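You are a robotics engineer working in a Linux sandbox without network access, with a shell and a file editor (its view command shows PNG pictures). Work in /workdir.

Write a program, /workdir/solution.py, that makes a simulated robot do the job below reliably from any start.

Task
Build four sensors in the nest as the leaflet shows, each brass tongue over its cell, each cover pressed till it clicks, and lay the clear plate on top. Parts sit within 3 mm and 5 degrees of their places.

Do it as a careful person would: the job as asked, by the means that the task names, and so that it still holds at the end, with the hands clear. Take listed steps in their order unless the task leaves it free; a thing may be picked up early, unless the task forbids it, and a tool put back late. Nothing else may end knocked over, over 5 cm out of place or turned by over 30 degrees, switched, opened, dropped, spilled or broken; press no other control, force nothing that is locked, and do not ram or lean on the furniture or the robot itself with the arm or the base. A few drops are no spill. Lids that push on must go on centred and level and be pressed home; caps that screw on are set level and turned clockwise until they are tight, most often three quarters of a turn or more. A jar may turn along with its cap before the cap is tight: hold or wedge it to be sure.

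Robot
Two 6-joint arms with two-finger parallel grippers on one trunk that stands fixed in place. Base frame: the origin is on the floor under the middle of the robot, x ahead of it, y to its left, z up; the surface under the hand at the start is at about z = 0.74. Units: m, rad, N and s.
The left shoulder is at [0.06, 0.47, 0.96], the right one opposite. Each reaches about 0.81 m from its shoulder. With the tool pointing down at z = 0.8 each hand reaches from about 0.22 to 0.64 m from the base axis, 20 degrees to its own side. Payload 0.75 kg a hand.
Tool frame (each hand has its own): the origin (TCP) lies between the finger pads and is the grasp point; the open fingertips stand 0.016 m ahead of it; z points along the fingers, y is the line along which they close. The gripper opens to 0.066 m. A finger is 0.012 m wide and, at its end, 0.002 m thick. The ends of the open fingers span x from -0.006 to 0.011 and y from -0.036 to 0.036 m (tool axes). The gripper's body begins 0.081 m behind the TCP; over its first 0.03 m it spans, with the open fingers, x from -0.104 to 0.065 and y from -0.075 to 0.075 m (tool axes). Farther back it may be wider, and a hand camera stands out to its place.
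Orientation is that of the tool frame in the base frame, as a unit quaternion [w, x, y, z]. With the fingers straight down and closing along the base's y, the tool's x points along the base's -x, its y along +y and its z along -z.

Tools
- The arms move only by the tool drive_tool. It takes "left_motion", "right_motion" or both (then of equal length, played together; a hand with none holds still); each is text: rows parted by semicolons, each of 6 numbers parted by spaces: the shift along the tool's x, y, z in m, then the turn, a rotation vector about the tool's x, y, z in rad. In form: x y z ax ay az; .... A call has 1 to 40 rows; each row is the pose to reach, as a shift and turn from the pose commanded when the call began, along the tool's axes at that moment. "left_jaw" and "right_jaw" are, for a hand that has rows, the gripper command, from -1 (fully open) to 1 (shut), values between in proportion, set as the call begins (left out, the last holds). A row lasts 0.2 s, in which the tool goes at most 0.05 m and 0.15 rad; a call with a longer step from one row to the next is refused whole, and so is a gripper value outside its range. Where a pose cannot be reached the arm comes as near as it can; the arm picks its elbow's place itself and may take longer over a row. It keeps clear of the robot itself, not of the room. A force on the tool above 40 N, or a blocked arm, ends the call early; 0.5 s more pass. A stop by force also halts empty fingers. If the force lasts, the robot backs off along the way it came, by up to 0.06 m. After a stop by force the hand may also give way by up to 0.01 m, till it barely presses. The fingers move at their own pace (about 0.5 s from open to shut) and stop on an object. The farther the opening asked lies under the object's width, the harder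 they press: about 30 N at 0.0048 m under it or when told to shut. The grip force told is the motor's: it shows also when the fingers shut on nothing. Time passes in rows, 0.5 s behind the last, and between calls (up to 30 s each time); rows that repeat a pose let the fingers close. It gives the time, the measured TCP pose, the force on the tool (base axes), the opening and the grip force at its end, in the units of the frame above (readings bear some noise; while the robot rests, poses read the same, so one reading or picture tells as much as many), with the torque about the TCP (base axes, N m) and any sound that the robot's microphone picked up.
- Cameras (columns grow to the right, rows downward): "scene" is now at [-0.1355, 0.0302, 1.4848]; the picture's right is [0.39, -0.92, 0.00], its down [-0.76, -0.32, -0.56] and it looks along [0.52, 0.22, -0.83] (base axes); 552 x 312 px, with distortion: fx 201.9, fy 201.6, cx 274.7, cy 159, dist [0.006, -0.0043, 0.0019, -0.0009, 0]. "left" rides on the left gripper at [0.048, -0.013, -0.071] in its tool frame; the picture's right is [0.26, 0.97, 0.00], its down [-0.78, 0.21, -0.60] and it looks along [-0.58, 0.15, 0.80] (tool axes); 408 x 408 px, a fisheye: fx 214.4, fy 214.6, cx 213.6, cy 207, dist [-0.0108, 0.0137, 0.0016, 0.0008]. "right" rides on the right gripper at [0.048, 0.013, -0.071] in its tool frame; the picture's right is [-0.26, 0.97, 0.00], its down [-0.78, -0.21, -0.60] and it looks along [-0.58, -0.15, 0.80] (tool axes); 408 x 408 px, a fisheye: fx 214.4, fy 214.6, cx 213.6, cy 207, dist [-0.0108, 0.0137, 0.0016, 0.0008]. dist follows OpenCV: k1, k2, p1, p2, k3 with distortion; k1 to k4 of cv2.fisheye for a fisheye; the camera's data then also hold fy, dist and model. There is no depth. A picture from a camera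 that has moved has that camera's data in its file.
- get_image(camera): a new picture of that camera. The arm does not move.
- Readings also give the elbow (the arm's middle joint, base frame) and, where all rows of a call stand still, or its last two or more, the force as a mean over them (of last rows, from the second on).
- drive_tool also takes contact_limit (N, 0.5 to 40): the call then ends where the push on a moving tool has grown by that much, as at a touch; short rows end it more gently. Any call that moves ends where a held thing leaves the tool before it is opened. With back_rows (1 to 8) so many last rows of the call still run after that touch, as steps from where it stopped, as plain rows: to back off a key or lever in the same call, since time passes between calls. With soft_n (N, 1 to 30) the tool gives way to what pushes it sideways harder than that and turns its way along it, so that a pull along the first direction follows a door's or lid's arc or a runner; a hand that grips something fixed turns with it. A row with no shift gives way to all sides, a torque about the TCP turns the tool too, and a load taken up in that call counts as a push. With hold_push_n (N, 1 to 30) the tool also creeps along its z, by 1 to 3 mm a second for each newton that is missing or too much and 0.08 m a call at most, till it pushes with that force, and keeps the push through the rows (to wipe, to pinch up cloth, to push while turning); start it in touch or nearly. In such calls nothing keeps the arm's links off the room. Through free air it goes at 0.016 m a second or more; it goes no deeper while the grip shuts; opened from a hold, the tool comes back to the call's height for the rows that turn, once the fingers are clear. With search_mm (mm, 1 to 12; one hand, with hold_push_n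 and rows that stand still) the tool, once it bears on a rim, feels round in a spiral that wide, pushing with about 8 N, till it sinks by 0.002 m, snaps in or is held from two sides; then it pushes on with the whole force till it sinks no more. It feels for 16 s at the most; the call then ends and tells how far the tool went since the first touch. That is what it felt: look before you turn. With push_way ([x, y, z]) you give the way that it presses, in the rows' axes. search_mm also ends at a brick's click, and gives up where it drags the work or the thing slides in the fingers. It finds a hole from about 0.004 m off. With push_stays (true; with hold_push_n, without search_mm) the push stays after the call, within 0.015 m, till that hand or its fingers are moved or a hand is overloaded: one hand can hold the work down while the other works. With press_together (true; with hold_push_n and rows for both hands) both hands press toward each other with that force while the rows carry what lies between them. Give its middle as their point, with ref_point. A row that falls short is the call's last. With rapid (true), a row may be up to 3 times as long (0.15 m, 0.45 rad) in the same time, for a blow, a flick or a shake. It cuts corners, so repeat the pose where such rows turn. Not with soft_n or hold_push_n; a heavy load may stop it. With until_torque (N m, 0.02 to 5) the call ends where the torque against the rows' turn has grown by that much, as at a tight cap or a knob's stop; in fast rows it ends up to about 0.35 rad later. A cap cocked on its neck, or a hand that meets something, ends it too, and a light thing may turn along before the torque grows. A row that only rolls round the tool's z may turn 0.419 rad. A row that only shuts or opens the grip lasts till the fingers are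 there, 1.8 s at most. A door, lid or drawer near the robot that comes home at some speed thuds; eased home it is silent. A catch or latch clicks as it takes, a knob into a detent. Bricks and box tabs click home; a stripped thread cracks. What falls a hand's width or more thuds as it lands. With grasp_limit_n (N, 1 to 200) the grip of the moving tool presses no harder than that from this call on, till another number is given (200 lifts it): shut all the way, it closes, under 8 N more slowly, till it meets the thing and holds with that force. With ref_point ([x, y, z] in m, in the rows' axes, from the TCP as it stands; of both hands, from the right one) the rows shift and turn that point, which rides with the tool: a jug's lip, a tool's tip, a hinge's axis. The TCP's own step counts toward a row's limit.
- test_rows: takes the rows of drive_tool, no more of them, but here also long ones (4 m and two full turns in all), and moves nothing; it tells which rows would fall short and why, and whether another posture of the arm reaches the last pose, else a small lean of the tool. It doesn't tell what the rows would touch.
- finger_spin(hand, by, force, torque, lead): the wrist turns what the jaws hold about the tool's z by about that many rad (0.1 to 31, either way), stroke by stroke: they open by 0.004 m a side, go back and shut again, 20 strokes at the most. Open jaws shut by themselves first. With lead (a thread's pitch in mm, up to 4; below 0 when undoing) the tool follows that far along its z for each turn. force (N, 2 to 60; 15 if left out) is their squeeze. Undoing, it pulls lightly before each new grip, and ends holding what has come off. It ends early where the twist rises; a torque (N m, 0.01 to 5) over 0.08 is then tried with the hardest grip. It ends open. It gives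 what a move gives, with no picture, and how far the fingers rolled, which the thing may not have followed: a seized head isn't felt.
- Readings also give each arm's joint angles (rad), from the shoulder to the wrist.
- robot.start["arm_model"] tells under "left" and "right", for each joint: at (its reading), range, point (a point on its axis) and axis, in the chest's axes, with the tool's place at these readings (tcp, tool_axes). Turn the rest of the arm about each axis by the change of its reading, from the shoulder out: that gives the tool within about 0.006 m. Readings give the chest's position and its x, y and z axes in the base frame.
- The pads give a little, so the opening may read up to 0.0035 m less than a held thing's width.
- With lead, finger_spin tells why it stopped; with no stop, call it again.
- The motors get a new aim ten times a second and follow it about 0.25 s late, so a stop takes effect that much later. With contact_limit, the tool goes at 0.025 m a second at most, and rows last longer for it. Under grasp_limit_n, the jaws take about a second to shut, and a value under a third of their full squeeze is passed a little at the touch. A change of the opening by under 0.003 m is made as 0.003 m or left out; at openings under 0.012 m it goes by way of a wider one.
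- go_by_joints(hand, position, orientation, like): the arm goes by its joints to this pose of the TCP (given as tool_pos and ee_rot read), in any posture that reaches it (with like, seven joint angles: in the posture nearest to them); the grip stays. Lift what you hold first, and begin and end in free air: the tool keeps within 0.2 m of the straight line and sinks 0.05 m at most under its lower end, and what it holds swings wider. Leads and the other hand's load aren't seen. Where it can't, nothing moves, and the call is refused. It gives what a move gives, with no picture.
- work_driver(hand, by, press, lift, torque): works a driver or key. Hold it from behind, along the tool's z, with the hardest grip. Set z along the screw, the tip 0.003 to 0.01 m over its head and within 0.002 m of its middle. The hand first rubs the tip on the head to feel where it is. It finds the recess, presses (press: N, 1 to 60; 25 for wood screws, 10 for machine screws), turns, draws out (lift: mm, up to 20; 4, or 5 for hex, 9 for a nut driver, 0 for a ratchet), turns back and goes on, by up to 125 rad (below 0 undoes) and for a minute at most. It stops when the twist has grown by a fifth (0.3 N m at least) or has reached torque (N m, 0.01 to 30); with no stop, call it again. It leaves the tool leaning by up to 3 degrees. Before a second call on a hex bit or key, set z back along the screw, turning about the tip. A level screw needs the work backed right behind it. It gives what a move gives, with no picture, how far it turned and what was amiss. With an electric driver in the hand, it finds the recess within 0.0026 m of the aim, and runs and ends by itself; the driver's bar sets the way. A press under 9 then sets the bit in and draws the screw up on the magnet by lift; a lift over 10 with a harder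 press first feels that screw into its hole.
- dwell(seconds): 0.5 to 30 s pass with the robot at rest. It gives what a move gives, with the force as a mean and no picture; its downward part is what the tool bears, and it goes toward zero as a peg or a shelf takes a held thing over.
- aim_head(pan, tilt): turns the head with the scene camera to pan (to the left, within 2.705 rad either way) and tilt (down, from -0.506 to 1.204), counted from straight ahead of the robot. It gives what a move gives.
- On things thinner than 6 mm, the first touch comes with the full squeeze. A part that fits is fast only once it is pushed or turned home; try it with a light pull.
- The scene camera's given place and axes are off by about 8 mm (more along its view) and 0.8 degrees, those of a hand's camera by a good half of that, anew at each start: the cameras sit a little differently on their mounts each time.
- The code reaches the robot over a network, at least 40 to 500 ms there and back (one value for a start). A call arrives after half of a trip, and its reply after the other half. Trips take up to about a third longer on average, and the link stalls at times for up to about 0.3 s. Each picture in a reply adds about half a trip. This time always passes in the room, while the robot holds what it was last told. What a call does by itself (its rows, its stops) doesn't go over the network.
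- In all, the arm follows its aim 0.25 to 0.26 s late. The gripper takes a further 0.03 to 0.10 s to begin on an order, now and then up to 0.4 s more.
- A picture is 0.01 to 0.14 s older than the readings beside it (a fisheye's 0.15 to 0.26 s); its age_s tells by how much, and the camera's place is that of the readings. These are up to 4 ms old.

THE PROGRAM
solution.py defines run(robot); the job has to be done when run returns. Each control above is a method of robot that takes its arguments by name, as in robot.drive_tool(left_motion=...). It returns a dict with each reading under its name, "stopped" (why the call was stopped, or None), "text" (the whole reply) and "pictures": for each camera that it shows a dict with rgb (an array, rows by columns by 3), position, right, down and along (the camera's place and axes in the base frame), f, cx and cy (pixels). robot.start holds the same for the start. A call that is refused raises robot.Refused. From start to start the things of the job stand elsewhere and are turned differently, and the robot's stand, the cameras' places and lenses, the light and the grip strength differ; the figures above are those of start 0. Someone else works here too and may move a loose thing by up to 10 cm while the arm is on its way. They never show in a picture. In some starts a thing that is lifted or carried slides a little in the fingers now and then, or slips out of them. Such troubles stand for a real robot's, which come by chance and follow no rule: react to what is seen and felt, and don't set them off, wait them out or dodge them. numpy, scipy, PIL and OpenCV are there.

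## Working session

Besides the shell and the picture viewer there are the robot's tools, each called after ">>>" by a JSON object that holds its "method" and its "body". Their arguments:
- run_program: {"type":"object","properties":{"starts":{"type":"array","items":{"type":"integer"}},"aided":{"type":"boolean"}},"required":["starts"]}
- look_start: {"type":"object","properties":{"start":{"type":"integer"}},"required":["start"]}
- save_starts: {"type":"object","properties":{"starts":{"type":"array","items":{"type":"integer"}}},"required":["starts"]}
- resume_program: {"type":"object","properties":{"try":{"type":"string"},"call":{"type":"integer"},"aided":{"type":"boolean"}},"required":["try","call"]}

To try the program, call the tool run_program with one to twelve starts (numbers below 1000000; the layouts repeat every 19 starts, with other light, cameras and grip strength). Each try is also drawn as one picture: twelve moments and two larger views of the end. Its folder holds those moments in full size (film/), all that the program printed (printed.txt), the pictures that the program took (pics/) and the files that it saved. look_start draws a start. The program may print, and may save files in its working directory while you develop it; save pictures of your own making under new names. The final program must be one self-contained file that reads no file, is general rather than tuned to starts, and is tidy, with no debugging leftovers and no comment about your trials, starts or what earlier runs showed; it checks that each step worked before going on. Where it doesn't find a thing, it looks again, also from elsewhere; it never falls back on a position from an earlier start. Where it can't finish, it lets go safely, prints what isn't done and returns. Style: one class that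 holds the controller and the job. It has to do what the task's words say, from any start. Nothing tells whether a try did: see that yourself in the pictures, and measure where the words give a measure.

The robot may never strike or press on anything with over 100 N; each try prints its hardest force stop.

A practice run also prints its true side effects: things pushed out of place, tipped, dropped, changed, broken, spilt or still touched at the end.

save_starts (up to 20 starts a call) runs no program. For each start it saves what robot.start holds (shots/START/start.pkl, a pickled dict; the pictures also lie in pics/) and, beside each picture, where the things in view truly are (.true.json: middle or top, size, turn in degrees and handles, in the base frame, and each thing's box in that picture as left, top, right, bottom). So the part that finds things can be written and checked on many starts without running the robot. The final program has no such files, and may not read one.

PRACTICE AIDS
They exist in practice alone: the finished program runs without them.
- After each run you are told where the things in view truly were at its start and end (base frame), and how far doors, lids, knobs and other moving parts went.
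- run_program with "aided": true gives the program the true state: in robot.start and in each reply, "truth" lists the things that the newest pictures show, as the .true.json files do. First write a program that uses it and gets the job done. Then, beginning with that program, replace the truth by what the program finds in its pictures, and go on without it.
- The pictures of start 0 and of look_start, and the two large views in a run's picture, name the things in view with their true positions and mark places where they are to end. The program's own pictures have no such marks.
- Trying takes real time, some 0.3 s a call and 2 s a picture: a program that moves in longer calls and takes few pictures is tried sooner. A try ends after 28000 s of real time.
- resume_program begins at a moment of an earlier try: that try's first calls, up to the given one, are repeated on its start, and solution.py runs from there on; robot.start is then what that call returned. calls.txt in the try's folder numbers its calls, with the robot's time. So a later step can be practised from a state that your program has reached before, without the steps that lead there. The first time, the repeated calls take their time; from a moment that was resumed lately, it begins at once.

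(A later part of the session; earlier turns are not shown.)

```bash
cd /workdir && cp -r src tmp/src_042 && sed -n 1,400p src/g_job.py
```

```text
    # ------------------------------------------------------------ knowing where things are

    def assembly(self):
        """The nest with all that sits in it, in its own axes."""
        pieces = [SHAPES["nest"]]
        for sensor in self.sensors:
            for kind in sensor:
                if kind in ("shell", "cover") or kind != "plate" and "cover" not in sensor:
                    T = sensor["shell"] if kind == "shell" else sensor["shell"] @ sensor[kind]
                    pieces.append(moved(SHAPES[kind], T))
        return joined(pieces)

    def seat(self, kind, pocket):
        """The pose that a part has when it is home."""
        if kind == "plate":
            return self.nest.T @ SEATS[kind].T
        return self.nest.T @ (POCKETS[pocket] if kind == "shell" else self.sensors[pocket]["shell"] @ SEATS[kind].T)

    def obstacles(self, but=None):
        return joined([moved(self.assembly(), self.nest.T)]
                      + [moved(SHAPES[part.kind], part.T) for part in self.loose if part is not but])

    def open_ground(self):
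        """The map's cells on the mat and round it, ever farther with each survey, that no known thing covers."""
        near = (map_distance(self.mat) < 0.07 + 0.03 * self.surveys) & (abs(MAP[..., 0] - self.far_edge + 0.19) < 0.195)
        return near & (map_distance(map_outline(self.obstacles().solids)) > 4 * MM)

    def loose_of(self, kind):
        return [part for part in self.loose if upright(part.kind) == upright(kind)]

    def count(self, kind):
        """How many parts of a kind have no known place."""
        seated = sum(upright(kind) in sensor for sensor in self.sensors)
        return COUNTS[upright(kind)] - seated - len(self.loose_of(kind))

    def ground(self, points):
        """The height of the table, the mat or a cell's post under these points."""
        cells = map_cell(points)
        return self.mat_height - MAT_THICKNESS * ~self.mat[cells] + KINDS["cell"].rest * self.posts[cells]

    def vacate(self, part):
        """Notes that the mat under a part will be bare, but for the posts, once the part is gone."""
        self.taken &= map_distance(map_outline(moved_solids(SHAPES[part.kind].solids, part.T))) > 12 * MM
        self.taken |= self.posts

    def note_loose(self, kind, T):
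        """Notes a loose part; a cover is known to lie face up only at first, a cell only while on its post."""
        untouched, high = not self.attempts, T[2, 3] > self.mat_height + 4 * MM
        on_post = kind == "cell" and high and (untouched or self.posts[map_cell(T[:3, 3])])
        self.loose.append(Record(kind=kind, T=T, moves=0, misfit=False, studied=-2, overturned=kind != upright(kind),
                                 face_up=dict(cell=on_post, cover=untouched).get(kind, True)))
        if on_post and untouched:
            self.posts |= norm(MAP - T[:2, 3]) < POST_RADIUS

    def on_nest(self, part):
        """Whether a loose part lies on the nest or leans against it."""
        ends = apply(inverse(self.nest.T) @ part.T, ENDS[upright(part.kind)])
        return (np.abs(ends[:, :2]) < NEST_HALF).all(1).any()

    def forget(self, part):
        self.loose = [other for other in self.loose if other is not part]

    def fits_on_ground(self, views, kind):
        """Fits of a part of this kind wherever the colours of the open ground hint at one."""
        traits, fits = KINDS[kind], []
        from_edge = map_distance(self.mat) + map_distance(~self.mat)
        for place in blobs(views, kind, self.mat_height, self.open_ground()):
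            fits.append(identify(views, kind, place, self.mat_height, LEVEL))
            may_lean = self.attempts or fits[-1].score < traits.sure or from_edge[map_cell(place)] < traits.blob[2] * MM
            if may_lean and len(fits) < 20:
                fits.append(identify(views, kind, place, self.mat_height, TILTS))
                fits[-1].score -= 0.03
        return fits

    def fits_on_nest(self, views, kind, point, radius):
        """Fits of a part of this kind that may have fallen on or against the nest near a point."""
        traits, ground = KINDS[kind], self.nest.T[2, 3] + 8 * MM - KINDS[kind].rest
        near = map_distance(map_outline(moved(self.assembly(), self.nest.T).solids)) < 0.02
        places = ring(point[:2] + grid(*[(radius, 1.8 * traits.reach)] * 2), ground + traits.blob[0] * MM)
        places = sorted(places[near[map_cell(places)]], key=lambda place: norm(place - point))
        return [identify(views, kind, place, ground, tilts)
                for tilts, most in ((LEVEL, None), (TILTS, 12)) for place in places[:most]]

    def is_new(self, kind, T):
        """Whether a part at this pose is none of the known ones and has room beside the nest and all in it."""
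        seated = [self.seat(upright(kind), k) for k, sensor in enumerate(self.sensors) if upright(kind) in sensor]
        seated += [self.seat("shell", pocket) for pocket in range(len(POCKETS)) if kind == "cover"]
        assembly = moved(self.assembly(), self.nest.T)
        rivals = self.loose_of(kind) if kind == upright(kind) else self.loose
        return (all(norm(T[:3, 3] - seat[:3, 3]) > 5 * MM for seat in seated)
                and not (self.posts[map_cell(T[:3, 3])] and T[2, 3] < self.mat_height + 4 * MM and kind == "cell")
                and all(norm(T[:3, 3] - part.T[:3, 3]) > 0.018 for part in rivals)
                and any(distance_between(SHAPES[kind], pose(nudge) @ T, assembly) > -1 * MM for nudge in NUDGES))

    def adopt(self, views, kinds, point=None, radius=0.05):
        """Finds missing parts on the ground, and on the nest near a point; gives the best fit that leaves doubt."""
        fits, doubtful = [], None
        for kind in kinds:
            if self.count(kind) and (kind == upright(kind) or self.attempts):
                fits += self.fits_on_ground(views, kind)
                fits += [] if point is None else self.fits_on_nest(views, kind, point, radius)
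        for found in sorted(fits, key=lambda result: -result.score):
            kind = found.kind
            if self.count(kind) and found.score > 0.5 * KINDS[kind].least and self.is_new(kind, found.T):
                if found.score < KINDS[kind].least:
                    doubtful = doubtful or found
                else:
                    self.note_loose(kind, found.T)
        return doubtful

    def take_stock(self, views):
        """Maps the mat, finds the parts on it and notes the places that need a closer look."""
        shares = colour_map(views, self.mat_height)
        if self.mat is None:
            self.mat = mat_outline(shares)
            self.far_edge = MAP[self.mat][:, 0].max() + 0.015
        self.taken = opened(shares[..., MAT] < 0.5, 2) > 0
        for kind in KINDS:
            if doubtful := self.adopt(views, [kind]):
                self.missing.append((kind, doubtful.T[:3, 3]))

    def tries_at(self, point):
        return [attempt for attempt in self.attempts if norm((attempt.place - point)[:2]) < 0.012]

    def seek(self, kind, point):
        """Studies from all round a part that may lie near a point."""
        if self.count(kind):
            point, known = np.r_[point[:2], self.mat_height], len(self.loose)
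            self.adopt(list(self.look_at(self.nearest_arm(point), point, ALL_ROUND)), both_ways_up(kind), point)
            for part in self.loose[known:]:
                if norm(part.T[:3, 3] - point) < 0.06:
                    part.studied = len(self.attempts)

    def seek_missing(self):
        while self.missing:
            kind, point = self.missing.pop()
            if len(self.tries_at(point)) % 5 == 4 and self.surveys < MOST_SURVEYS - 2:
                self.attempts.append(Record(arm=None, place=point))
                self.seek_everywhere()
            self.seek(kind, point)

    def seek_everywhere(self):
        """Surveys the whole bench anew, and then the nest."""
        if self.surveys >= MOST_SURVEYS:
            raise CannotFinish("a part can't be found or can't be brought to its place")
        views = [view for arm in self.arms for view in self.survey(arm)]
        self.surveys += 1
        self.missing += [(part.kind, part.T[:3, 3]) for part in self.loose if self.on_nest(part) and not part.misfit]
        self.loose = [part for part in self.loose if part.misfit]
        self.take_stock(views)
        if lacking := [kind for kind in COUNTS if self.count(kind)]:
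            middle = self.nest.T[:3, 3]
            views += self.look_at(self.nearest_arm(middle), middle, ALL_ROUND)
            for kind in lacking:
                self.adopt(views, both_ways_up(kind), middle, 0.14)

    def seek_nest(self):
        """Finds the nest again after it was moved."""
        shape, point = self.assembly(), self.nest.T[:3, 3]
        turns = [levelled(self.nest.T) @ about(2, yaw * DEG) for yaw in range(-40, 41, 4)]
        shifts, cov = grid((0.12, 6 * MM), (0.12, 6 * MM), (0, 1)), spread(0.01, 3 * MM, 0.01, 0.05)
        for view in self.look_at(self.nearest_arm(point), point, ALL_ROUND):
            others = self.held_solids(view)
            found = best_of(fit([view], shape, T, cov, (10, 8, 6, 4, 3, 2, 2), others=others)
                            for T in search(view, shape, turns, shifts, 3.0, 8, others))
            if found.score > NEST_SURE:
                self.nest.T, self.nest_lost = found.T, False
                return
        raise CannotFinish("the nest was not found again")

    def relocate(self, views, part, radius):
        """Fits a loose part near where it was last seen, as it lay and level; only a studied part may fit poorly."""
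        shape, others = SHAPES[part.kind], self.obstacles(but=part).solids
        shifts = grid((radius, 2 * MM), (radius, 2 * MM), (2 * MM, 2 * MM))
        turns = [about(2, turn) for turn in ((0,) if part.kind == "cell" else (-0.06, 0, 0.06))]
        slope, studied = slope_of(part.T), part.studied >= len(self.attempts) - 1
        guesses, fits = [(part.T, 0.04 if studied else 0.12, 0)], []
        if slope <= LEANING:
            for z in [part.T[2, 3]] + [self.mat_height, self.mat_height - MAT_THICKNESS] * bool(slope > 0.09):
                guesses.append((flat(*part.T[:2, 3], z, yaw_of(part.T)), 0.008, 0.12 if part.kind == "cell" else 0.04))
        for guess, tilt, bonus in guesses:
            cov = spread(radius, 3 * MM, tilt, 0.1)
            for T in search(views[-1], shape, [guess @ turn for turn in turns], shifts, others=others):
                fits.append(fit(views, shape, T, cov, (5, 4, 3, 2, 2), guess, others, 0.5 * MM))
                fits[-1].merit = judged(fits[-1], views, part.kind, 0.6).score + bonus
        found = max(fits, key=lambda result: result.merit)
        if found.score < KINDS[part.kind].sure * (0.6 if studied else 1.05):
            self.lose(part, part.T[:3, 3], f"the {part.kind} is not where it was")
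        part.T = found.T

    def lose(self, part, point, why):
        """Gives up a part's place and has it sought near a point."""
        self.forget(part)
        self.missing.append((part.kind, point))
        raise Mishap(why)

    def track_nest(self, view, radius):
        """Measures the nest's pose anew, as this arm in this posture finds it."""
        shape, others = self.assembly(), self.held_solids(view)
        cov = spread(radius, radius / 2, radius * 2, radius * 3)
        starts = search(view, shape, [self.nest.T], grid(*[(radius, radius / 4)] * 2, (0, 1)), 2.0, 2, others)
        found = best_of(fit([view], shape, T, cov, (7, 5, 3, 2, 2), self.nest.T, others) for T in starts)
        if found.score < NEST_SURE * 0.8:
            self.nest_lost = True
            raise Mishap("the nest is not where it was")
        self.nest.T = found.T

    def track_shell(self, view, pocket, doubt):
        """Measures how a shell sits within the play of its pocket; tells whether it was seen there."""
        sensor, around = self.sensors[pocket], self.obstacles().solids
        T = self.nest.T @ sensor["shell"]
        others = around + self.held_solids(view)
        found = fit([view], SHAPES["shell"], T, spread(doubt, 0.2 * MM, 0.002, doubt * 20), (3, 2, 2), others=others)
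        if found.score > 0.25:
            within = inverse(self.nest.T) @ found.T
            sensor["shell"] = flat(*within[:2, 3], 0, yaw_of(within))
        return found.score > 0.25

    @staticmethod
    def held_solids(view):
        held = view.arm.held
        if held is None or held.kind == "plate":
            return []
        return moved_solids(SHAPES[held.kind].solids, view.T @ inverse(view.arm.mount) @ held.grip)

    def holds(self, arm):
        """Whether the fingers stand as far apart as the held part should keep them."""
        return abs(self.gap(arm) - arm.held.width + 1.5 * MM) < (0.42 * arm.held.width if arm.held.rough else 3.5 * MM)

    def track_held(self, view):
        """Measures how the part sits in the fingers; it may have slid since the last look."""
        arm, part = view.arm, view.arm.held
        tool, shape = view.T @ inverse(arm.mount), SHAPES[part.kind]
        swivel = 0.1 if part.rough else 0.02 if part.kind == "plate" else 0.008
        roll, pitch, swing = dict(module=(0.08, 0.05, 0.3), cell=(0.03, 0.015, 0)).get(part.kind, (0.02, 0.05, 0.3))
        cov = slide_spread(part.grip, (1.5 * MM, 0.3 * MM, 1.5 * MM, max(roll, swivel), pitch, swivel))
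        between = Record(**{**vars(view), "free": view.between, "blurred": {}})
        fingers = moved_solids(finger_shape(round(view.gap + 1.3 * MM, 3)).solids, tool)
        found = fit([between], shape, tool @ part.grip, cov, (5, 4, 3, 2, 2), others=fingers)
        pitched = [tool @ pose(TIP) @ about(1, angle) @ pose(-TIP) @ part.grip for angle in grid((swing, 0.06))[:, 0]]
        slides = grid((9 * MM, 1.5 * MM), (0, 1), (6 * MM, 2 * MM)) @ tool[:3, :3].T
        slid = best_of(fit([between], shape, T, cov, (4, 3, 2, 2), others=fingers)
                       for T in search(between, shape, pitched, slides, 1.0, others=fingers))
        found = slid if slid.score > found.score + 0.05 else found
        if found.score < 0.18 or not self.holds(arm):
            raise Mishap(f"the {part.kind} does not sit well in the fingers")
        part.grip = inverse(tool) @ found.T

    # ------------------------------------------------------------ planning

    def has_room(self, T, gap, obstacles, graze=0.0, dip=3 * MM):
        """Whether the open gripper keeps clear of the bench, the leaflet and the obstacles."""
        points, body = apply(T, finger_shape(round(gap, 3)).at), apply(T, GRIPPER_BODY.at)
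        if (points[:, 2] - self.ground(points)).min() < -dip or (body[:, 2] - self.ground(body)).min() < 10 * MM:
            return False
        farthest = (body[:, 0] - 0.4 * (body[:, 2] - self.mat_height)).max()
        return farthest < self.far_edge + 2 * graze and keeps_clear(T, gap, obstacles, graze)

    def options(self, kind, T, rough):
        """All grips of a part at this pose that an arm can reach, the easiest first."""
        grips = [grip for grip in GRIPS[kind] if rough or not grip.rough]
        tools = T @ np.array([grip.T for grip in grips])
        found = [Record(arm=arm, grip=grip, T=tool, cost=cost) for arm in self.arms
                 for grip, tool, cost in zip(grips, tools, strain(arm, tools)) if cost < np.inf]
        return sorted(found, key=lambda option: option.cost + option.grip.cost)

    def roomy(self, options, kind, T, but, opening):
        """Those of these grips that leave the gripper room; by a leaning module, it keeps strictly off the ground."""
        obstacles, graze = joined([self.obstacles(but), moved(SHAPES[kind], T)]), 2.2 * MM * (opening == OPEN_TIGHT)
        dip = -0.3 * MM if upright(kind) == "module" and slope_of(T) > LEANING and not graze else 3 * MM
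        return (way for way in options if self.has_room(way.T, way.grip.width + opening, obstacles, graze, dip))

    def wariness(self, part, arm, T):
        """The cost of taking a part in a way that has been tried on it at this place before."""
        return sum(0.3 + 0.9 * (attempt.arm is arm and norm(change(attempt.T, T)[3:]) < 0.15)
                   for attempt in self.tries_at(part.T[:3, 3]))

    def plan_direct(self, part, pocket, endings, opening):
        """The easiest way to take a part with a grip that also serves for one of these endings."""
        plans = []
        for end in endings:
            sources = np.array(look_alikes(part.kind, part.T))
            for source, cost in zip(sources, strain(end.arm, sources @ end.grip.T) + end.cost + end.grip.cost):
                if cost < np.inf:
                    T = source @ end.grip.T
                    plans.append(Record(part=part, pocket=pocket, arm=end.arm, grip=end.grip, source=source, T=T,
                                        end=end.T, relay=None, opening=opening,
                                        cost=cost + self.wariness(part, end.arm, T)))
        return list(islice(self.roomy(sorted(plans, key=lambda plan: plan.cost), part.kind, part.T, part, opening), 1))

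    def elbow_room(self, but=None):
        """Each map cell's distance from the nearest thing on the mat or behind it."""
        things = self.taken & (map_distance(~self.mat) > 6 * MM) | map_outline(self.obstacles(but).solids)
        return map_distance(things | (MAP[..., 0] > self.far_edge))

    def free_places(self, kind):
        """The poses in which a part could be laid on the mat, and how far each keeps from other things and the edge."""
        room, inside, outline = self.elbow_room(), map_distance(~self.mat), SHAPES[kind].at
        spots = MAP[::5, ::5][np.minimum(room, inside)[::5, ::5] > 0.016]
        poses = np.array([flat(x, y, self.mat_height, yaw * DEG) for x, y in spots for yaw in range(0, 360, 20)])
        poses, outline = poses.reshape(-1, 4, 4), outline[::max(1, len(outline) // 80)]
        margin = np.min([field[map_cell(points @ poses[:, :3, :3].transpose(0, 2, 1) + poses[:, None, :3, 3])].min(1)
                         for field, points in ((room, outline), (inside, outline.clip(-FOOTING, FOOTING)))], 0)
        return poses[margin > 7 * MM], margin[margin > 7 * MM]

    def plan_relay(self, part, pocket, endings, opening):
        """A way to lay a part down on the mat where a grip that serves for one of these endings can take it."""
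        starts = assorted(list(self.roomy(self.options(part.kind, part.T, True), part.kind, part.T, part, opening)), 24)
        poses, margin = self.free_places(part.kind)
        if not (starts and len(poses)):
            return []
        lay = np.array([strain(start.arm, poses @ start.grip.held) + start.cost + start.grip.cost
                        + self.wariness(part, start.arm, start.T) for start in starts])
        turns = look_alikes(part.kind, np.eye(4))[::3 if part.kind == "cell" else 1]
        takes = [(end, turn) for end in assorted(endings, 48 // len(turns)) for turn in turns]
        take = np.array([strain(end.arm, poses @ turn @ end.grip.T) + end.cost + end.grip.cost for end, turn in takes])
        total = lay.min(0) + take.min(0) + 0.02 / margin
        for k in assorted([k for k in np.argsort(total) if total[k] < np.inf], 150):
            start, (end, turn), T = starts[lay[:, k].argmin()], takes[take[:, k].argmin()], poses[k]
            both = [Record(T=T @ start.grip.held, grip=start.grip), Record(T=T @ turn @ end.grip.T, grip=end.grip)]
            if len(list(self.roomy(both, part.kind, T, part, OPEN_WIDE + 6 * MM))) == 2:
                return [Record(part=part, pocket=pocket, arm=start.arm, grip=start.grip, source=part.T, T=start.T,
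                               relay=T, opening=opening, cost=total[k] + RELAY_COST + 2 * part.moves)]
        return []

    def seatings(self, kind, pocket):
        """The grips and tool poses with which a part can be set in its seat."""
        T = raised(self.seat(kind, pocket), min(SEATS[kind].entry * 0.6, 3 * MM))
        on_seat = next((part for part in self.loose_of(kind) if norm(part.T[:3, 3] - T[:3, 3]) < 0.04), None)
        return list(self.roomy(self.options(kind, T, False), kind, T, on_seat, OPEN_NARROW))

    def topplings(self, part):
        """The steep grips and the tool poses from which a part, once let go, topples onto its other face."""
        places, margin = (values[::5] for values in self.free_places(part.kind))
        obstacles, endings = self.obstacles(but=part), []
        steep = [grip for grip in GRIPS[part.kind] if abs(grip.T[2, 0]) > 0.45 and not grip.rough
                 and apply(grip.T, GRIPPER_BODY.at)[:, 2].min() > 0.016]
        for arm, grip in product(self.arms, steep):
            ways = []
            for swing, drop in product((110 * DEG, 130 * DEG), (5 * MM, 13 * MM, 21 * MM)):
                tools = raised(places, drop) @ toppled(part.kind, grip, swing)
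                costs = strain(arm, tools) + (0.03 / margin) ** 2 + 100 * drop + 4 * (130 * DEG - swing)
                ways += [Record(arm=arm, grip=grip, T=tools[k], cost=costs[k]) for k in np.argsort(costs)[:12]]
            ways = sorted((way for way in ways if way.cost < 13), key=lambda way: way.cost)
            endings += islice((way for way in ways if self.has_room(way.T, grip.width + 0.016, obstacles)), 1)
        return sorted(endings, key=lambda end: end.cost + end.grip.cost)

    def plan(self, kind, pockets):
        """The easiest move that brings a loose part of this kind to one of these pockets, or toward it."""
        parts = [part for part in self.loose_of(kind) if self.on_nest(part)] or self.loose_of(kind)
        seatings = {pocket: self.seatings(kind, pocket) for pocket in pockets}
        tasks = [(part, pocket, seatings[pocket]) for pocket in pockets for part in parts if not part.overturned]
        tasks += [(part, None, self.topplings(part)) for part in parts if part.overturned]
        tasks = [(part, pocket, endings) for part, pocket, endings in tasks if endings]
        for opening in (OPEN_WIDE, OPEN_NARROW, OPEN_TIGHT):
            plans = [plan for task in tasks for plan in self.plan_direct(*task, opening)]
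            for task in tasks:
                if all(plan.cost > RELAY_COST + 3 and plan.relay is None for plan in plans):
                    plans += self.plan_relay(*task, opening)
            if plans:
                return min(plans, key=lambda plan: plan.cost)
        return None

    def shoving_pose(self, part, push):
        """An arm and a pose from which its shut fingers can make this push, or None."""
        others, everything = self.obstacles(but=part), self.obstacles()
        for distance in np.arange(8, 21, 4) * MM:
            start = push.point + distance * push.out
            start[2] = max(self.ground(start), self.ground(start + push.way)) + 3 * MM
            way = push.way - (distance - 8 * MM) * push.out
            ways = sorted(((strain(arm, np.array([T, pose(way) @ T])).max() + cost, arm, T) for arm in self.arms
                           for T, cost in pressing_poses(arm, start)), key=lambda option: option[0])
            for cost, arm, T in ways[:12]:
                if (cost < 4 and start[0] < self.far_edge + 5 * MM
                        and self.has_room(pose(-3 * MM * push.out) @ T, 0.0, everything)
                        and self.has_room(pose(way) @ T, 0.0, others)):
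                    return Record(part=part, arm=arm, T=T, way=way, after=push.after)
        return None

    def plan_shove(self, part):
        """The push that best brings a part which no grip can take to where one can, or None."""
        self.vacate(part)
        room, rated = self.elbow_room(but=part), []
        for push in shoves(part.kind, part.T):
            outline = apply(push.after, SHAPES[part.kind].at)
            if room[map_cell(outline)].min() > 4 * MM:
                options = self.options(part.kind, push.after, True)[:40]
                grips = self.roomy(options, part.kind, push.after, part, OPEN_WIDE)
                before, after = (min(norm(T[:3, 3] - arm.shoulder) for arm in self.arms) for T in (part.T, push.after))
                gain = len(list(islice(grips, 8))) + 50 * (before - after)
                if gain > 0.5:
                    rated.append((8 * self.ground(outline).std() / MAT_THICKNESS - gain, push))
        rated.sort(key=lambda pair: pair[0])
        return next(filter(None, (self.shoving_pose(part, push) for _, push in rated)), None)

    # ------------------------------------------------------------ handling parts

    def close_on(self, arm, T, width, leeway=6 * MM):
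        """Comes down on a grip and shuts the fingers; where a finger meets the ground, they close in first."""
        if norm(change(tool_pose(arm, arm.goal), T)[3:]) > 0.05:
```

```bash
cd /workdir && sed -n 400,769p src/g_job.py
```

```text
        if norm(change(tool_pose(arm, arm.goal), T)[3:]) > 0.05:
            self.glide(arm, backed_off(T, 14 * MM))
        self.home_in(arm, backed_off(T, 8 * MM), PADS, (1.0,))
        if not self.home_in(arm, T, PADS, (0.7, 0.5, 0.5, 0.5)):
            self.set_gap(arm, width + 2 * MM)
            if norm(self.tool(arm)[:3, 3] - T[:3, 3]) > leeway:
                self.glide(arm, backed_off(T, 0.02))
                raise Mishap("the fingers were held up")
            self.glide(arm, backed_off(T, -1 * MM))
        self.set_gap(arm, 0.0)

    def pull_nest(self):
        """Draws the nest a little nearer, by one pin, if a pocket is hard to reach; tells whether it did."""
        now = hardship(self.arms, [self.nest.T], 2 * MM)[0]
        if now < HANDY or self.pulls >= MOST_PULLS:
            return False
        if self.nest_home is None or norm(self.nest.T[:3, 3] - self.nest_home[:3, 3]) > 0.06:
            self.nest_home = self.nest.T
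        shifts = grid((0.04, 4 * MM), (0.06, 6 * MM), (0, 1)) - (0.04, 0, 0)
        goals = [pose(shift) @ self.nest_home for shift in shifts]
        costs = hardship(self.arms, goals, 8 * MM) + 5 * norm(shifts) + 20 * (norm(shifts) > LEEWAY)
        goal = goals[costs.argmin()]
        if costs.min() > now:
            return False
        self.pulls += 1
        pins = np.array([[-PIN_X, 0, 0], [PIN_X, 0, 0]])
        ways = (apply(goal, pins) - apply(self.nest.T, pins)) * (1, 1, 0)
        pin, way = max(zip(pins, ways), key=lambda pair: norm(pair[1]))
        options = [option for option in self.options("pin", self.nest.T @ pose(pin), False)
                   if strain(option.arm, pose(way) @ option.T) < 2 and self.has_room(option.T, 0.03, self.obstacles())]
        if not options:
            return False
        arm, grip = options[0].arm, options[0].grip
        self.travel(arm, self.aloft(arm, options[0].T), 0.03)
        self.track_nest(self.look(arm), 8 * MM)
        T, self.nest_lost = self.nest.T @ pose(pin) @ grip.T, True
        self.glide(arm, backed_off(T, 14 * MM))
        self.close_on(arm, T, grip.width)
        lead = np.zeros(3)
        for _ in range(6):
            self.glide(arm, drawn_in(arm, pose(way + lead) @ T), 3 * MM)
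            short = (T[:3, 3] + way - self.tool(arm)[:3, 3]) * (1, 1, 0)
            if norm(short) < 4 * MM or norm(lead) > 0.04:
                break
            lead += 0.8 * short
        self.glide(arm, self.tool(arm))
        self.set_gap(arm, 0.03)
        self.lift(arm, 0.035, 8 * MM)
        self.seek_nest()
        return True

    def shove(self, kind):
        """Pushes a part of this kind that lies where no grip can take it; tells whether it did."""
        stuck = [part for part in self.loose_of(kind)
                 if not any(self.roomy(self.options(part.kind, part.T, True), part.kind, part.T, part, OPEN_NARROW))]
        plan = next(filter(None, map(self.plan_shove, stuck)), None) if self.shoves < MOST_SHOVES else None
        if plan is None:
            return False
        arm, part, before = plan.arm, plan.part, plan.part.T
        self.shoves += 1
        self.travel(arm, self.aloft(arm, plan.T), WIDEST)
        self.relocate([self.look(arm)], part, 16 * MM)
        T = drawn_in(arm, pose(part.T[:3, 3] - before[:3, 3]) @ plan.T)
        self.set_gap(arm, 0.0)
        self.glide(arm, raised(T, 18 * MM))
        self.home_in(arm, T, TIP[None], (1.0, 0.7, 0.5))
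        self.glide(arm, drawn_in(arm, pose(plan.way) @ tool_pose(arm, arm.goal)), 3 * MM)
        self.glide(arm, drawn_in(arm, pose(UP * 0.025 - 0.2 * plan.way) @ tool_pose(arm, arm.goal)))
        self.forget(part)
        self.seek(kind, plan.after[:3, 3])
        return True

    def pick(self, plan):
        """Takes a loose part as planned."""
        arm, part, grip = plan.arm, plan.part, plan.grip
        if len(self.attempts) >= MOST_ATTEMPTS:
            raise CannotFinish(f"no grip brings the {part.kind} to its place")
        part.T = plan.source
        self.attempts.append(Record(arm=arm, T=plan.T, place=part.T[:3, 3]))
        self.travel(arm, drawn_in(arm, backed_off(plan.T, 0.02) @ pose((0, 0, -0.035))), grip.width + plan.opening)
        views = [self.look(arm)]
        self.relocate(views, part, 16 * MM)
        surprise = norm(change(plan.source, part.T) * (1, 1, 1, 0.05, 0.05, 0.05))
        if strain(arm, part.T @ grip.T) == np.inf or surprise > 8 * MM:
            raise Mishap(f"the {part.kind} needs another grip")
        self.glide(arm, backed_off(part.T @ grip.T, 14 * MM))
        views.append(self.look(arm))
        self.relocate(views, part, 4 * MM)
        skittish = part.kind == "module" and not self.on_nest(part)
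        leeway = min(1.5 + len(self.tries_at(part.T[:3, 3])), 6) if skittish else 6
        self.disturbed |= {k for k in range(len(POCKETS)) if norm((self.seat("shell", k) - part.T)[:3, 3]) < 0.05}
        self.close_on(arm, part.T @ grip.T, grip.width, leeway * MM)
        slip = change(grip.T, inverse(part.T) @ self.tool(arm)) * (1, 0, 1, 0, 1, 0)
        held = grip.held if self.gap(arm) < 0.83 * grip.width else grip.T
        part.grip, part.rough, part.width, arm.held = inverse(changed(held, slip)), grip.rough, grip.width, part
        self.forget(part)
        if not self.holds(arm):
            self.release(arm)
            self.lose(part, part.T[:3, 3], f"the grip on the {part.kind} missed")
        self.vacate(part)
        part.moves, part.misfit, part.studied, self.snapped = part.moves + 1, False, -2, False
        self.lift(arm, 0.02, 6 * MM)
        if not self.holds(arm):
            raise Mishap(f"the {part.kind} slipped")

    def release(self, arm):
        """Opens the fingers as far as there is room and draws them clear."""
        part, arm.held = arm.held, None
        part.T = self.tool(arm) @ part.grip
        roomy = self.has_room(raised(self.tool(arm), 2.5 * MM), part.width + OPEN_WIDE + 3 * MM, self.obstacles())
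        self.loose.append(part)
        self.set_gap(arm, part.width + (OPEN_WIDE if roomy else OPEN_NARROW))
        self.lift(arm, 16 * MM)
        self.glide(arm, drawn_in(arm, raised(self.tool(arm), 8 * MM) @ pose((0, 0, -0.015))), gap=WIDEST)

    def lay_down(self, arm, T):
        """Lays the held part on the mat."""
        part = arm.held
        self.travel(arm, drawn_in(arm, raised(T @ inverse(part.grip), 0.02)))
        with suppress(Mishap):
            self.track_held(self.look(arm))
        self.glide(arm, drawn_in(arm, raised(T @ inverse(part.grip), -2.5 * MM)), step=4 * MM)
        self.release(arm)
        part.T = flat(*part.T[:2, 3], self.mat_height, yaw_of(part.T))

    def put_aside(self, arm):
        """Lays the held part on the nearest free place on the mat, or else back where it was."""
        part = arm.held
        poses, margin = self.free_places(part.kind)
        tools, obstacles = poses @ inverse(part.grip), self.obstacles()
        cost = strain(arm, tools) + 0.02 / margin + 5 * norm(tools[:, :3, 3] - self.nest.T[:3, 3])
        places = (poses[k] for k in np.argsort(cost)[:100] if cost[k] < np.inf
                  and self.has_room(raised(tools[k], 3 * MM), part.width + 2 * OPEN_WIDE, obstacles))
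        self.lay_down(arm, next(places, part.T))

    def topple(self, arm, T):
        """Swings the held part past upright, lets it go and looks how it has come to lie."""
        part = arm.held
        self.travel(arm, T)
        self.release(arm)
        self.forget(part)
        self.seek(part.kind, part.T[:3, 3])

    def sight_seat(self, arm, pocket, radius):
        """Measures the held part and its seat in one picture; gives the seat's pose."""
        view, part = self.look(arm), arm.held
        self.track_held(view)
        if part.kind == "cover" and not part.face_up:
            part.face_up = shows_top(view, "cover", self.tool(arm) @ part.grip)
            if not part.face_up:
                part.overturned = True
                raise Mishap("the cover is upside down")
        self.track_nest(view, radius)
        disturbed, self.disturbed = pocket in self.disturbed, self.disturbed - {pocket}
        if part.kind not in ("shell", "plate") and not self.track_shell(view, pocket, 0.3 * MM) and disturbed:
            self.reopen(pocket)
            raise Mishap("a shell may have been dislodged")
        seat = self.seat(part.kind, pocket)
        if not reachable(arm, raised(seat @ inverse(part.grip), SEATS[part.kind].entry)):
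            raise Mishap(f"the {part.kind}'s seat is out of this grip's reach")
        return seat

    def insert(self, arm, pocket):
        """Lowers the held part into its seat; when it lands on a guide, it is lifted and tried again."""
        part, fits = arm.held, SEATS[arm.held.kind]
        self.travel(arm, self.aloft(arm, self.seat(part.kind, pocket) @ inverse(part.grip)))
        seat = self.sight_seat(arm, pocket, 8 * MM)
        self.glide(arm, drawn_in(arm, raised(seat @ inverse(part.grip), fits.entry + 10 * MM)))
        seat = self.sight_seat(arm, pocket, 3 * MM)
        for attempt in range(MOST_LANDINGS):
            goal, ends = seat @ inverse(part.grip), apply(part.grip, ENDS[part.kind])
            if attempt or norm(change(tool_pose(arm, arm.goal), goal)[3:5]) > 0.025:
                self.glide(arm, drawn_in(arm, raised(goal, fits.entry + 9 * MM)))
            perch = self.perch(arm, goal)
            if self.home_in(arm, raised(goal, max(fits.entry + 2.5 * MM, perch + 1.5 * MM)), ends):
                self.land(arm, raised(goal, max(perch - 2 * MM, 0)), ends)
                seat = self.sight_seat(arm, pocket, 2 * MM)
                miss = misplacement(part.kind, seat, self.tool(arm) @ part.grip)
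                if self.may_let_go(part.kind, miss, perch, attempt):
                    if part.kind == "plate":
                        self.lift(arm, -miss[:, 2].min() - 0.5 * MM, 2 * MM)
                    return
            elif attempt >= 2:
                break
            self.lift(arm, 11 * MM)
        self.missing += [(kind, seat[:3, 3]) for kind in COUNTS if self.count(kind) > (kind == part.kind)]
        if part.kind != "plate":
            self.reopen(pocket)
        raise Mishap(f"the {part.kind} does not go in")

    def reopen(self, pocket):
        """Counts all that sits in a pocket as loose again, so that it is checked anew and put right if need be."""
        for kind in self.sensors[pocket]:
            self.note_loose(kind, self.seat(kind, pocket))
            self.loose[-1].face_up = True
        self.sensors[pocket] = {}

    def perch(self, arm, T):
        """How far above a tool pose the fingers may come to rest on the nest or on what sits in it."""
        fingers, around = finger_shape(round(arm.held.width, 3)), moved(self.assembly(), self.nest.T)
        heights = np.arange(0, 6 * MM, 0.5 * MM)
        return next((h for h in heights if distance_between(fingers, raised(T, h), around) > 0.6 * MM), heights[-1])

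    def may_let_go(self, kind, miss, perch, attempt):
        """Whether a part that misses its seat by so much is between its guides or will drop between them."""
        fits, high = SEATS[kind], miss[:, 2].mean()
        if kind == "plate":
            return miss[:, 2].max() < fits.entry - 4 * MM
        highest = max(1.3 * fits.entry, perch + 1.5 * MM) + 0.15 * MM * attempt
        widest = fits.play * (0.7 + 0.03 * attempt + 0.6 * max(1 - high / (0.55 * fits.entry), 0))
        return high < highest and np.abs(miss[:, :2]).max() < widest

    def measure_laid(self, views, part, pocket):
        """Fits a part that lies in or near its seat; gives how high and how far aside it lies, against the limits."""
        kind, fits, before = part.kind, SEATS[part.kind], self.nest.T
        self.track_nest(views[-1], 4 * MM)
        for view in views[:-1]:
            view.T = self.nest.T @ inverse(before) @ view.T
        seat, shape, others = self.seat(kind, pocket), SHAPES[kind], self.obstacles(but=part).solids
        cov, shifts = spread(3 * MM, 3 * MM, 0.1, 0.1), grid(*[(9 * MM, 1.5 * MM)] * 2, (3 * MM, 3 * MM))
        starts = search(views[-1], shape, [seat @ tilt for tilt in SLIGHT_TILTS], shifts, 1.0, others=others)
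        found = fit(views, shape, seat, cov, others=others, slack=0.2 * MM)
        other = best_of(fit(views, shape, T, cov, others=others, slack=0.2 * MM) for T in starts)
        found = other if other.score > found.score + 0.03 else found
        part.T, miss = found.T, misplacement(kind, seat, found.T)
        found.excess = max(miss[:, 2].max() / min(0.6 * fits.entry, 3.5 * MM),
                           np.abs(miss[:, :2]).max() / (fits.play + 1.1 * MM))
        found.seen = found.score > KINDS[kind].sure * 0.55
        return found

    def confirm(self, arm, part, pocket, views):
        """Checks that a part sits in its seat, from more sides if one picture leaves doubt."""
        more = self.look_at(arm, self.seat(part.kind, pocket)[:3, 3], CLOSE_VIEWS)
        while True:
            found = self.measure_laid(views, part, pocket) if views else Record(seen=False)
            part.face_up = part.face_up or found.seen and any(shows_top(view, part.kind, found.T) for view in views)
            enough = len(views) >= (2 if part.kind in ("cell", "module") else 1)
            beyond_doubt = enough and found.seen and part.face_up and found.excess < 0.85
            if beyond_doubt or (view := next(more, None)) is None:
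                break
            views.append(view)
        if not found.seen:
            self.lose(part, self.seat(part.kind, pocket)[:3, 3], f"the {part.kind} is not in its seat")
        if found.excess > 1 or not part.face_up or part.kind == "cover" and not self.press_cover(pocket, part):
            part.misfit, part.overturned, part.studied = True, not part.face_up, len(self.attempts)
            raise Mishap(f"the {part.kind} does not sit right")
        self.forget(part)
        if part.kind == "shell":
            within = inverse(self.nest.T) @ part.T
            self.sensors[pocket]["shell"] = flat(*within[:2, 3], 0, yaw_of(within))
            self.track_shell(views[-1], pocket, 1 * MM)
        else:
            self.sensors[pocket][part.kind] = COVER_HOME if part.kind == "cover" else SEATS[part.kind].T

    def press_cover(self, pocket, part):
        """Presses the middle of a cover with the shut fingers, ever harder, until it clicks."""
        for _ in range(2):
            if self.snapped:
                break
            top, obstacles = apply(self.seat("cover", pocket), UP * 12 * MM), self.obstacles(but=part)
            ways = sorted(((strain(arm, T) + cost + 0.5 * arm.parked, arm, T) for arm in self.arms
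                           for T, cost in pressing_poses(arm, top)), key=lambda way: way[0])
            clear = (way for way in ways if way[0] < np.inf and self.has_room(way[2], 0.0, obstacles))
            _, arm, T = next(clear, ways[0])
            self.travel(arm, drawn_in(arm, raised(T, 0.025)), 0.0)
            before = self.nest.T
            self.track_nest(self.look(arm), 4 * MM)
            T = self.nest.T @ inverse(before) @ T
            self.glide(arm, raised(T, 10 * MM))
            self.home_in(arm, raised(T, 4 * MM), PADS, (1.0, 0.6))
            self.lift(arm, -5 * MM)
            rest, give = joints_for(arm, arm.command), -jacobian(arm, self.joints(arm), TIP)[2] / STIFFNESS
            for force in PRESSES:
                if not self.snapped:
                    self.send(arm, [within_reach(rest + give * force)] * 3)
            self.send(arm, [rest] * 2)
            self.lift(arm, 0.03, 8 * MM)
        return self.snapped

    # ------------------------------------------------------------ the job

    def steps_left(self):
        """The leaflet's steps that are still to do, each as a kind of part and the pockets that lack it."""
        steps = [(kind, [pocket for pocket in pockets if kind not in self.sensors[pocket]]) for kind, pockets in STEPS]
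        return [(kind, lacking) for kind, lacking in steps if lacking]

    def install(self, kind, pockets):
        """Brings one part of this kind home in one of these pockets, or a stage nearer."""
        for part, pocket in product(self.loose, pockets):
            place = self.seat(kind, pocket)[:3, 3]
            if part.kind == kind and not part.misfit and norm(part.T[:3, 3] - place) < 6 * MM:
                self.confirm(self.nearest_arm(place), part, pocket, [])
                return
        if kind != "plate" and self.pull_nest():
            return
        plan = self.plan(kind, pockets)
        stuck = plan is None or plan.opening == OPEN_TIGHT and len(self.tries_at(plan.part.T[:3, 3])) > 1
        if stuck and self.shove(kind):
            return
        if plan is None:
            self.seek_everywhere()
        elif (slope_of(plan.part.T) > LEANING or plan.part.kind != kind) and plan.part.studied < len(self.attempts):
            self.forget(plan.part)
            self.seek(kind, plan.part.T[:3, 3])
        elif plan.relay is not None:
            self.pick(plan)
            self.lay_down(plan.arm, plan.relay)
        elif plan.part.overturned:
            self.pick(plan)
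            self.topple(plan.arm, plan.end)
        else:
            self.pick(plan)
            self.insert(plan.arm, plan.pocket)
            self.release(plan.arm)
            self.confirm(plan.arm, plan.part, plan.pocket, [self.look(plan.arm)])

    def free_hands(self):
        """Brings both arms under control again and empties them."""
        for arm in self.arms:
            if arm.adrift:
                self.regain(arm)
            if arm.held is not None and self.gap(arm) < 0.5 * arm.held.width:
                self.missing.append((arm.held.kind, self.tool(arm)[:3, 3]))
                arm.held = None
        if self.nest_lost:
            self.seek_nest()
        for arm in self.arms:
            if arm.held is not None:
                self.put_aside(arm)

    def work(self):
        """Goes through the leaflet's steps; after a setback it tidies up and takes up the step again."""
        for _ in range(MOST_SETBACKS):
            try:
                while steps := self.steps_left():
                    self.free_hands()
                    if self.mat is None:
                        self.take_stock(self.get_bearings())
                    self.seek_missing()
                    self.install(*steps[0])
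                return
            except (Mishap, ValueError, self.robot.Refused) as mishap:
                print(f"Setback: {mishap}.")
        raise CannotFinish("too much went wrong")

    def withdraw(self):
        """Lays down what is held and takes both hands clear of the work."""
        self.nest_lost = False
        for _ in range(3):
            with suppress(Mishap, self.robot.Refused):
                self.free_hands()
                for arm in self.arms:
                    if not arm.parked:
                        self.park(arm)
                return

    def run(self):
        """Does the job; whatever stops it, the hands end empty and clear and what is left is told."""
        try:
            self.work()
        except Exception as reason:
            print(f"Stopping: {reason}.")
        self.withdraw()
        left = [kind if kind == "plate" else f"{kind} in pocket {pocket + 1}"
                for kind, pockets in self.steps_left() for pocket in pockets]
        print("Not done: " + ", ".join(left) + "." if left else "Four sensors are built and the plate lies on top.")


def run(robot):
    SensorBuilder(robot).run()
```

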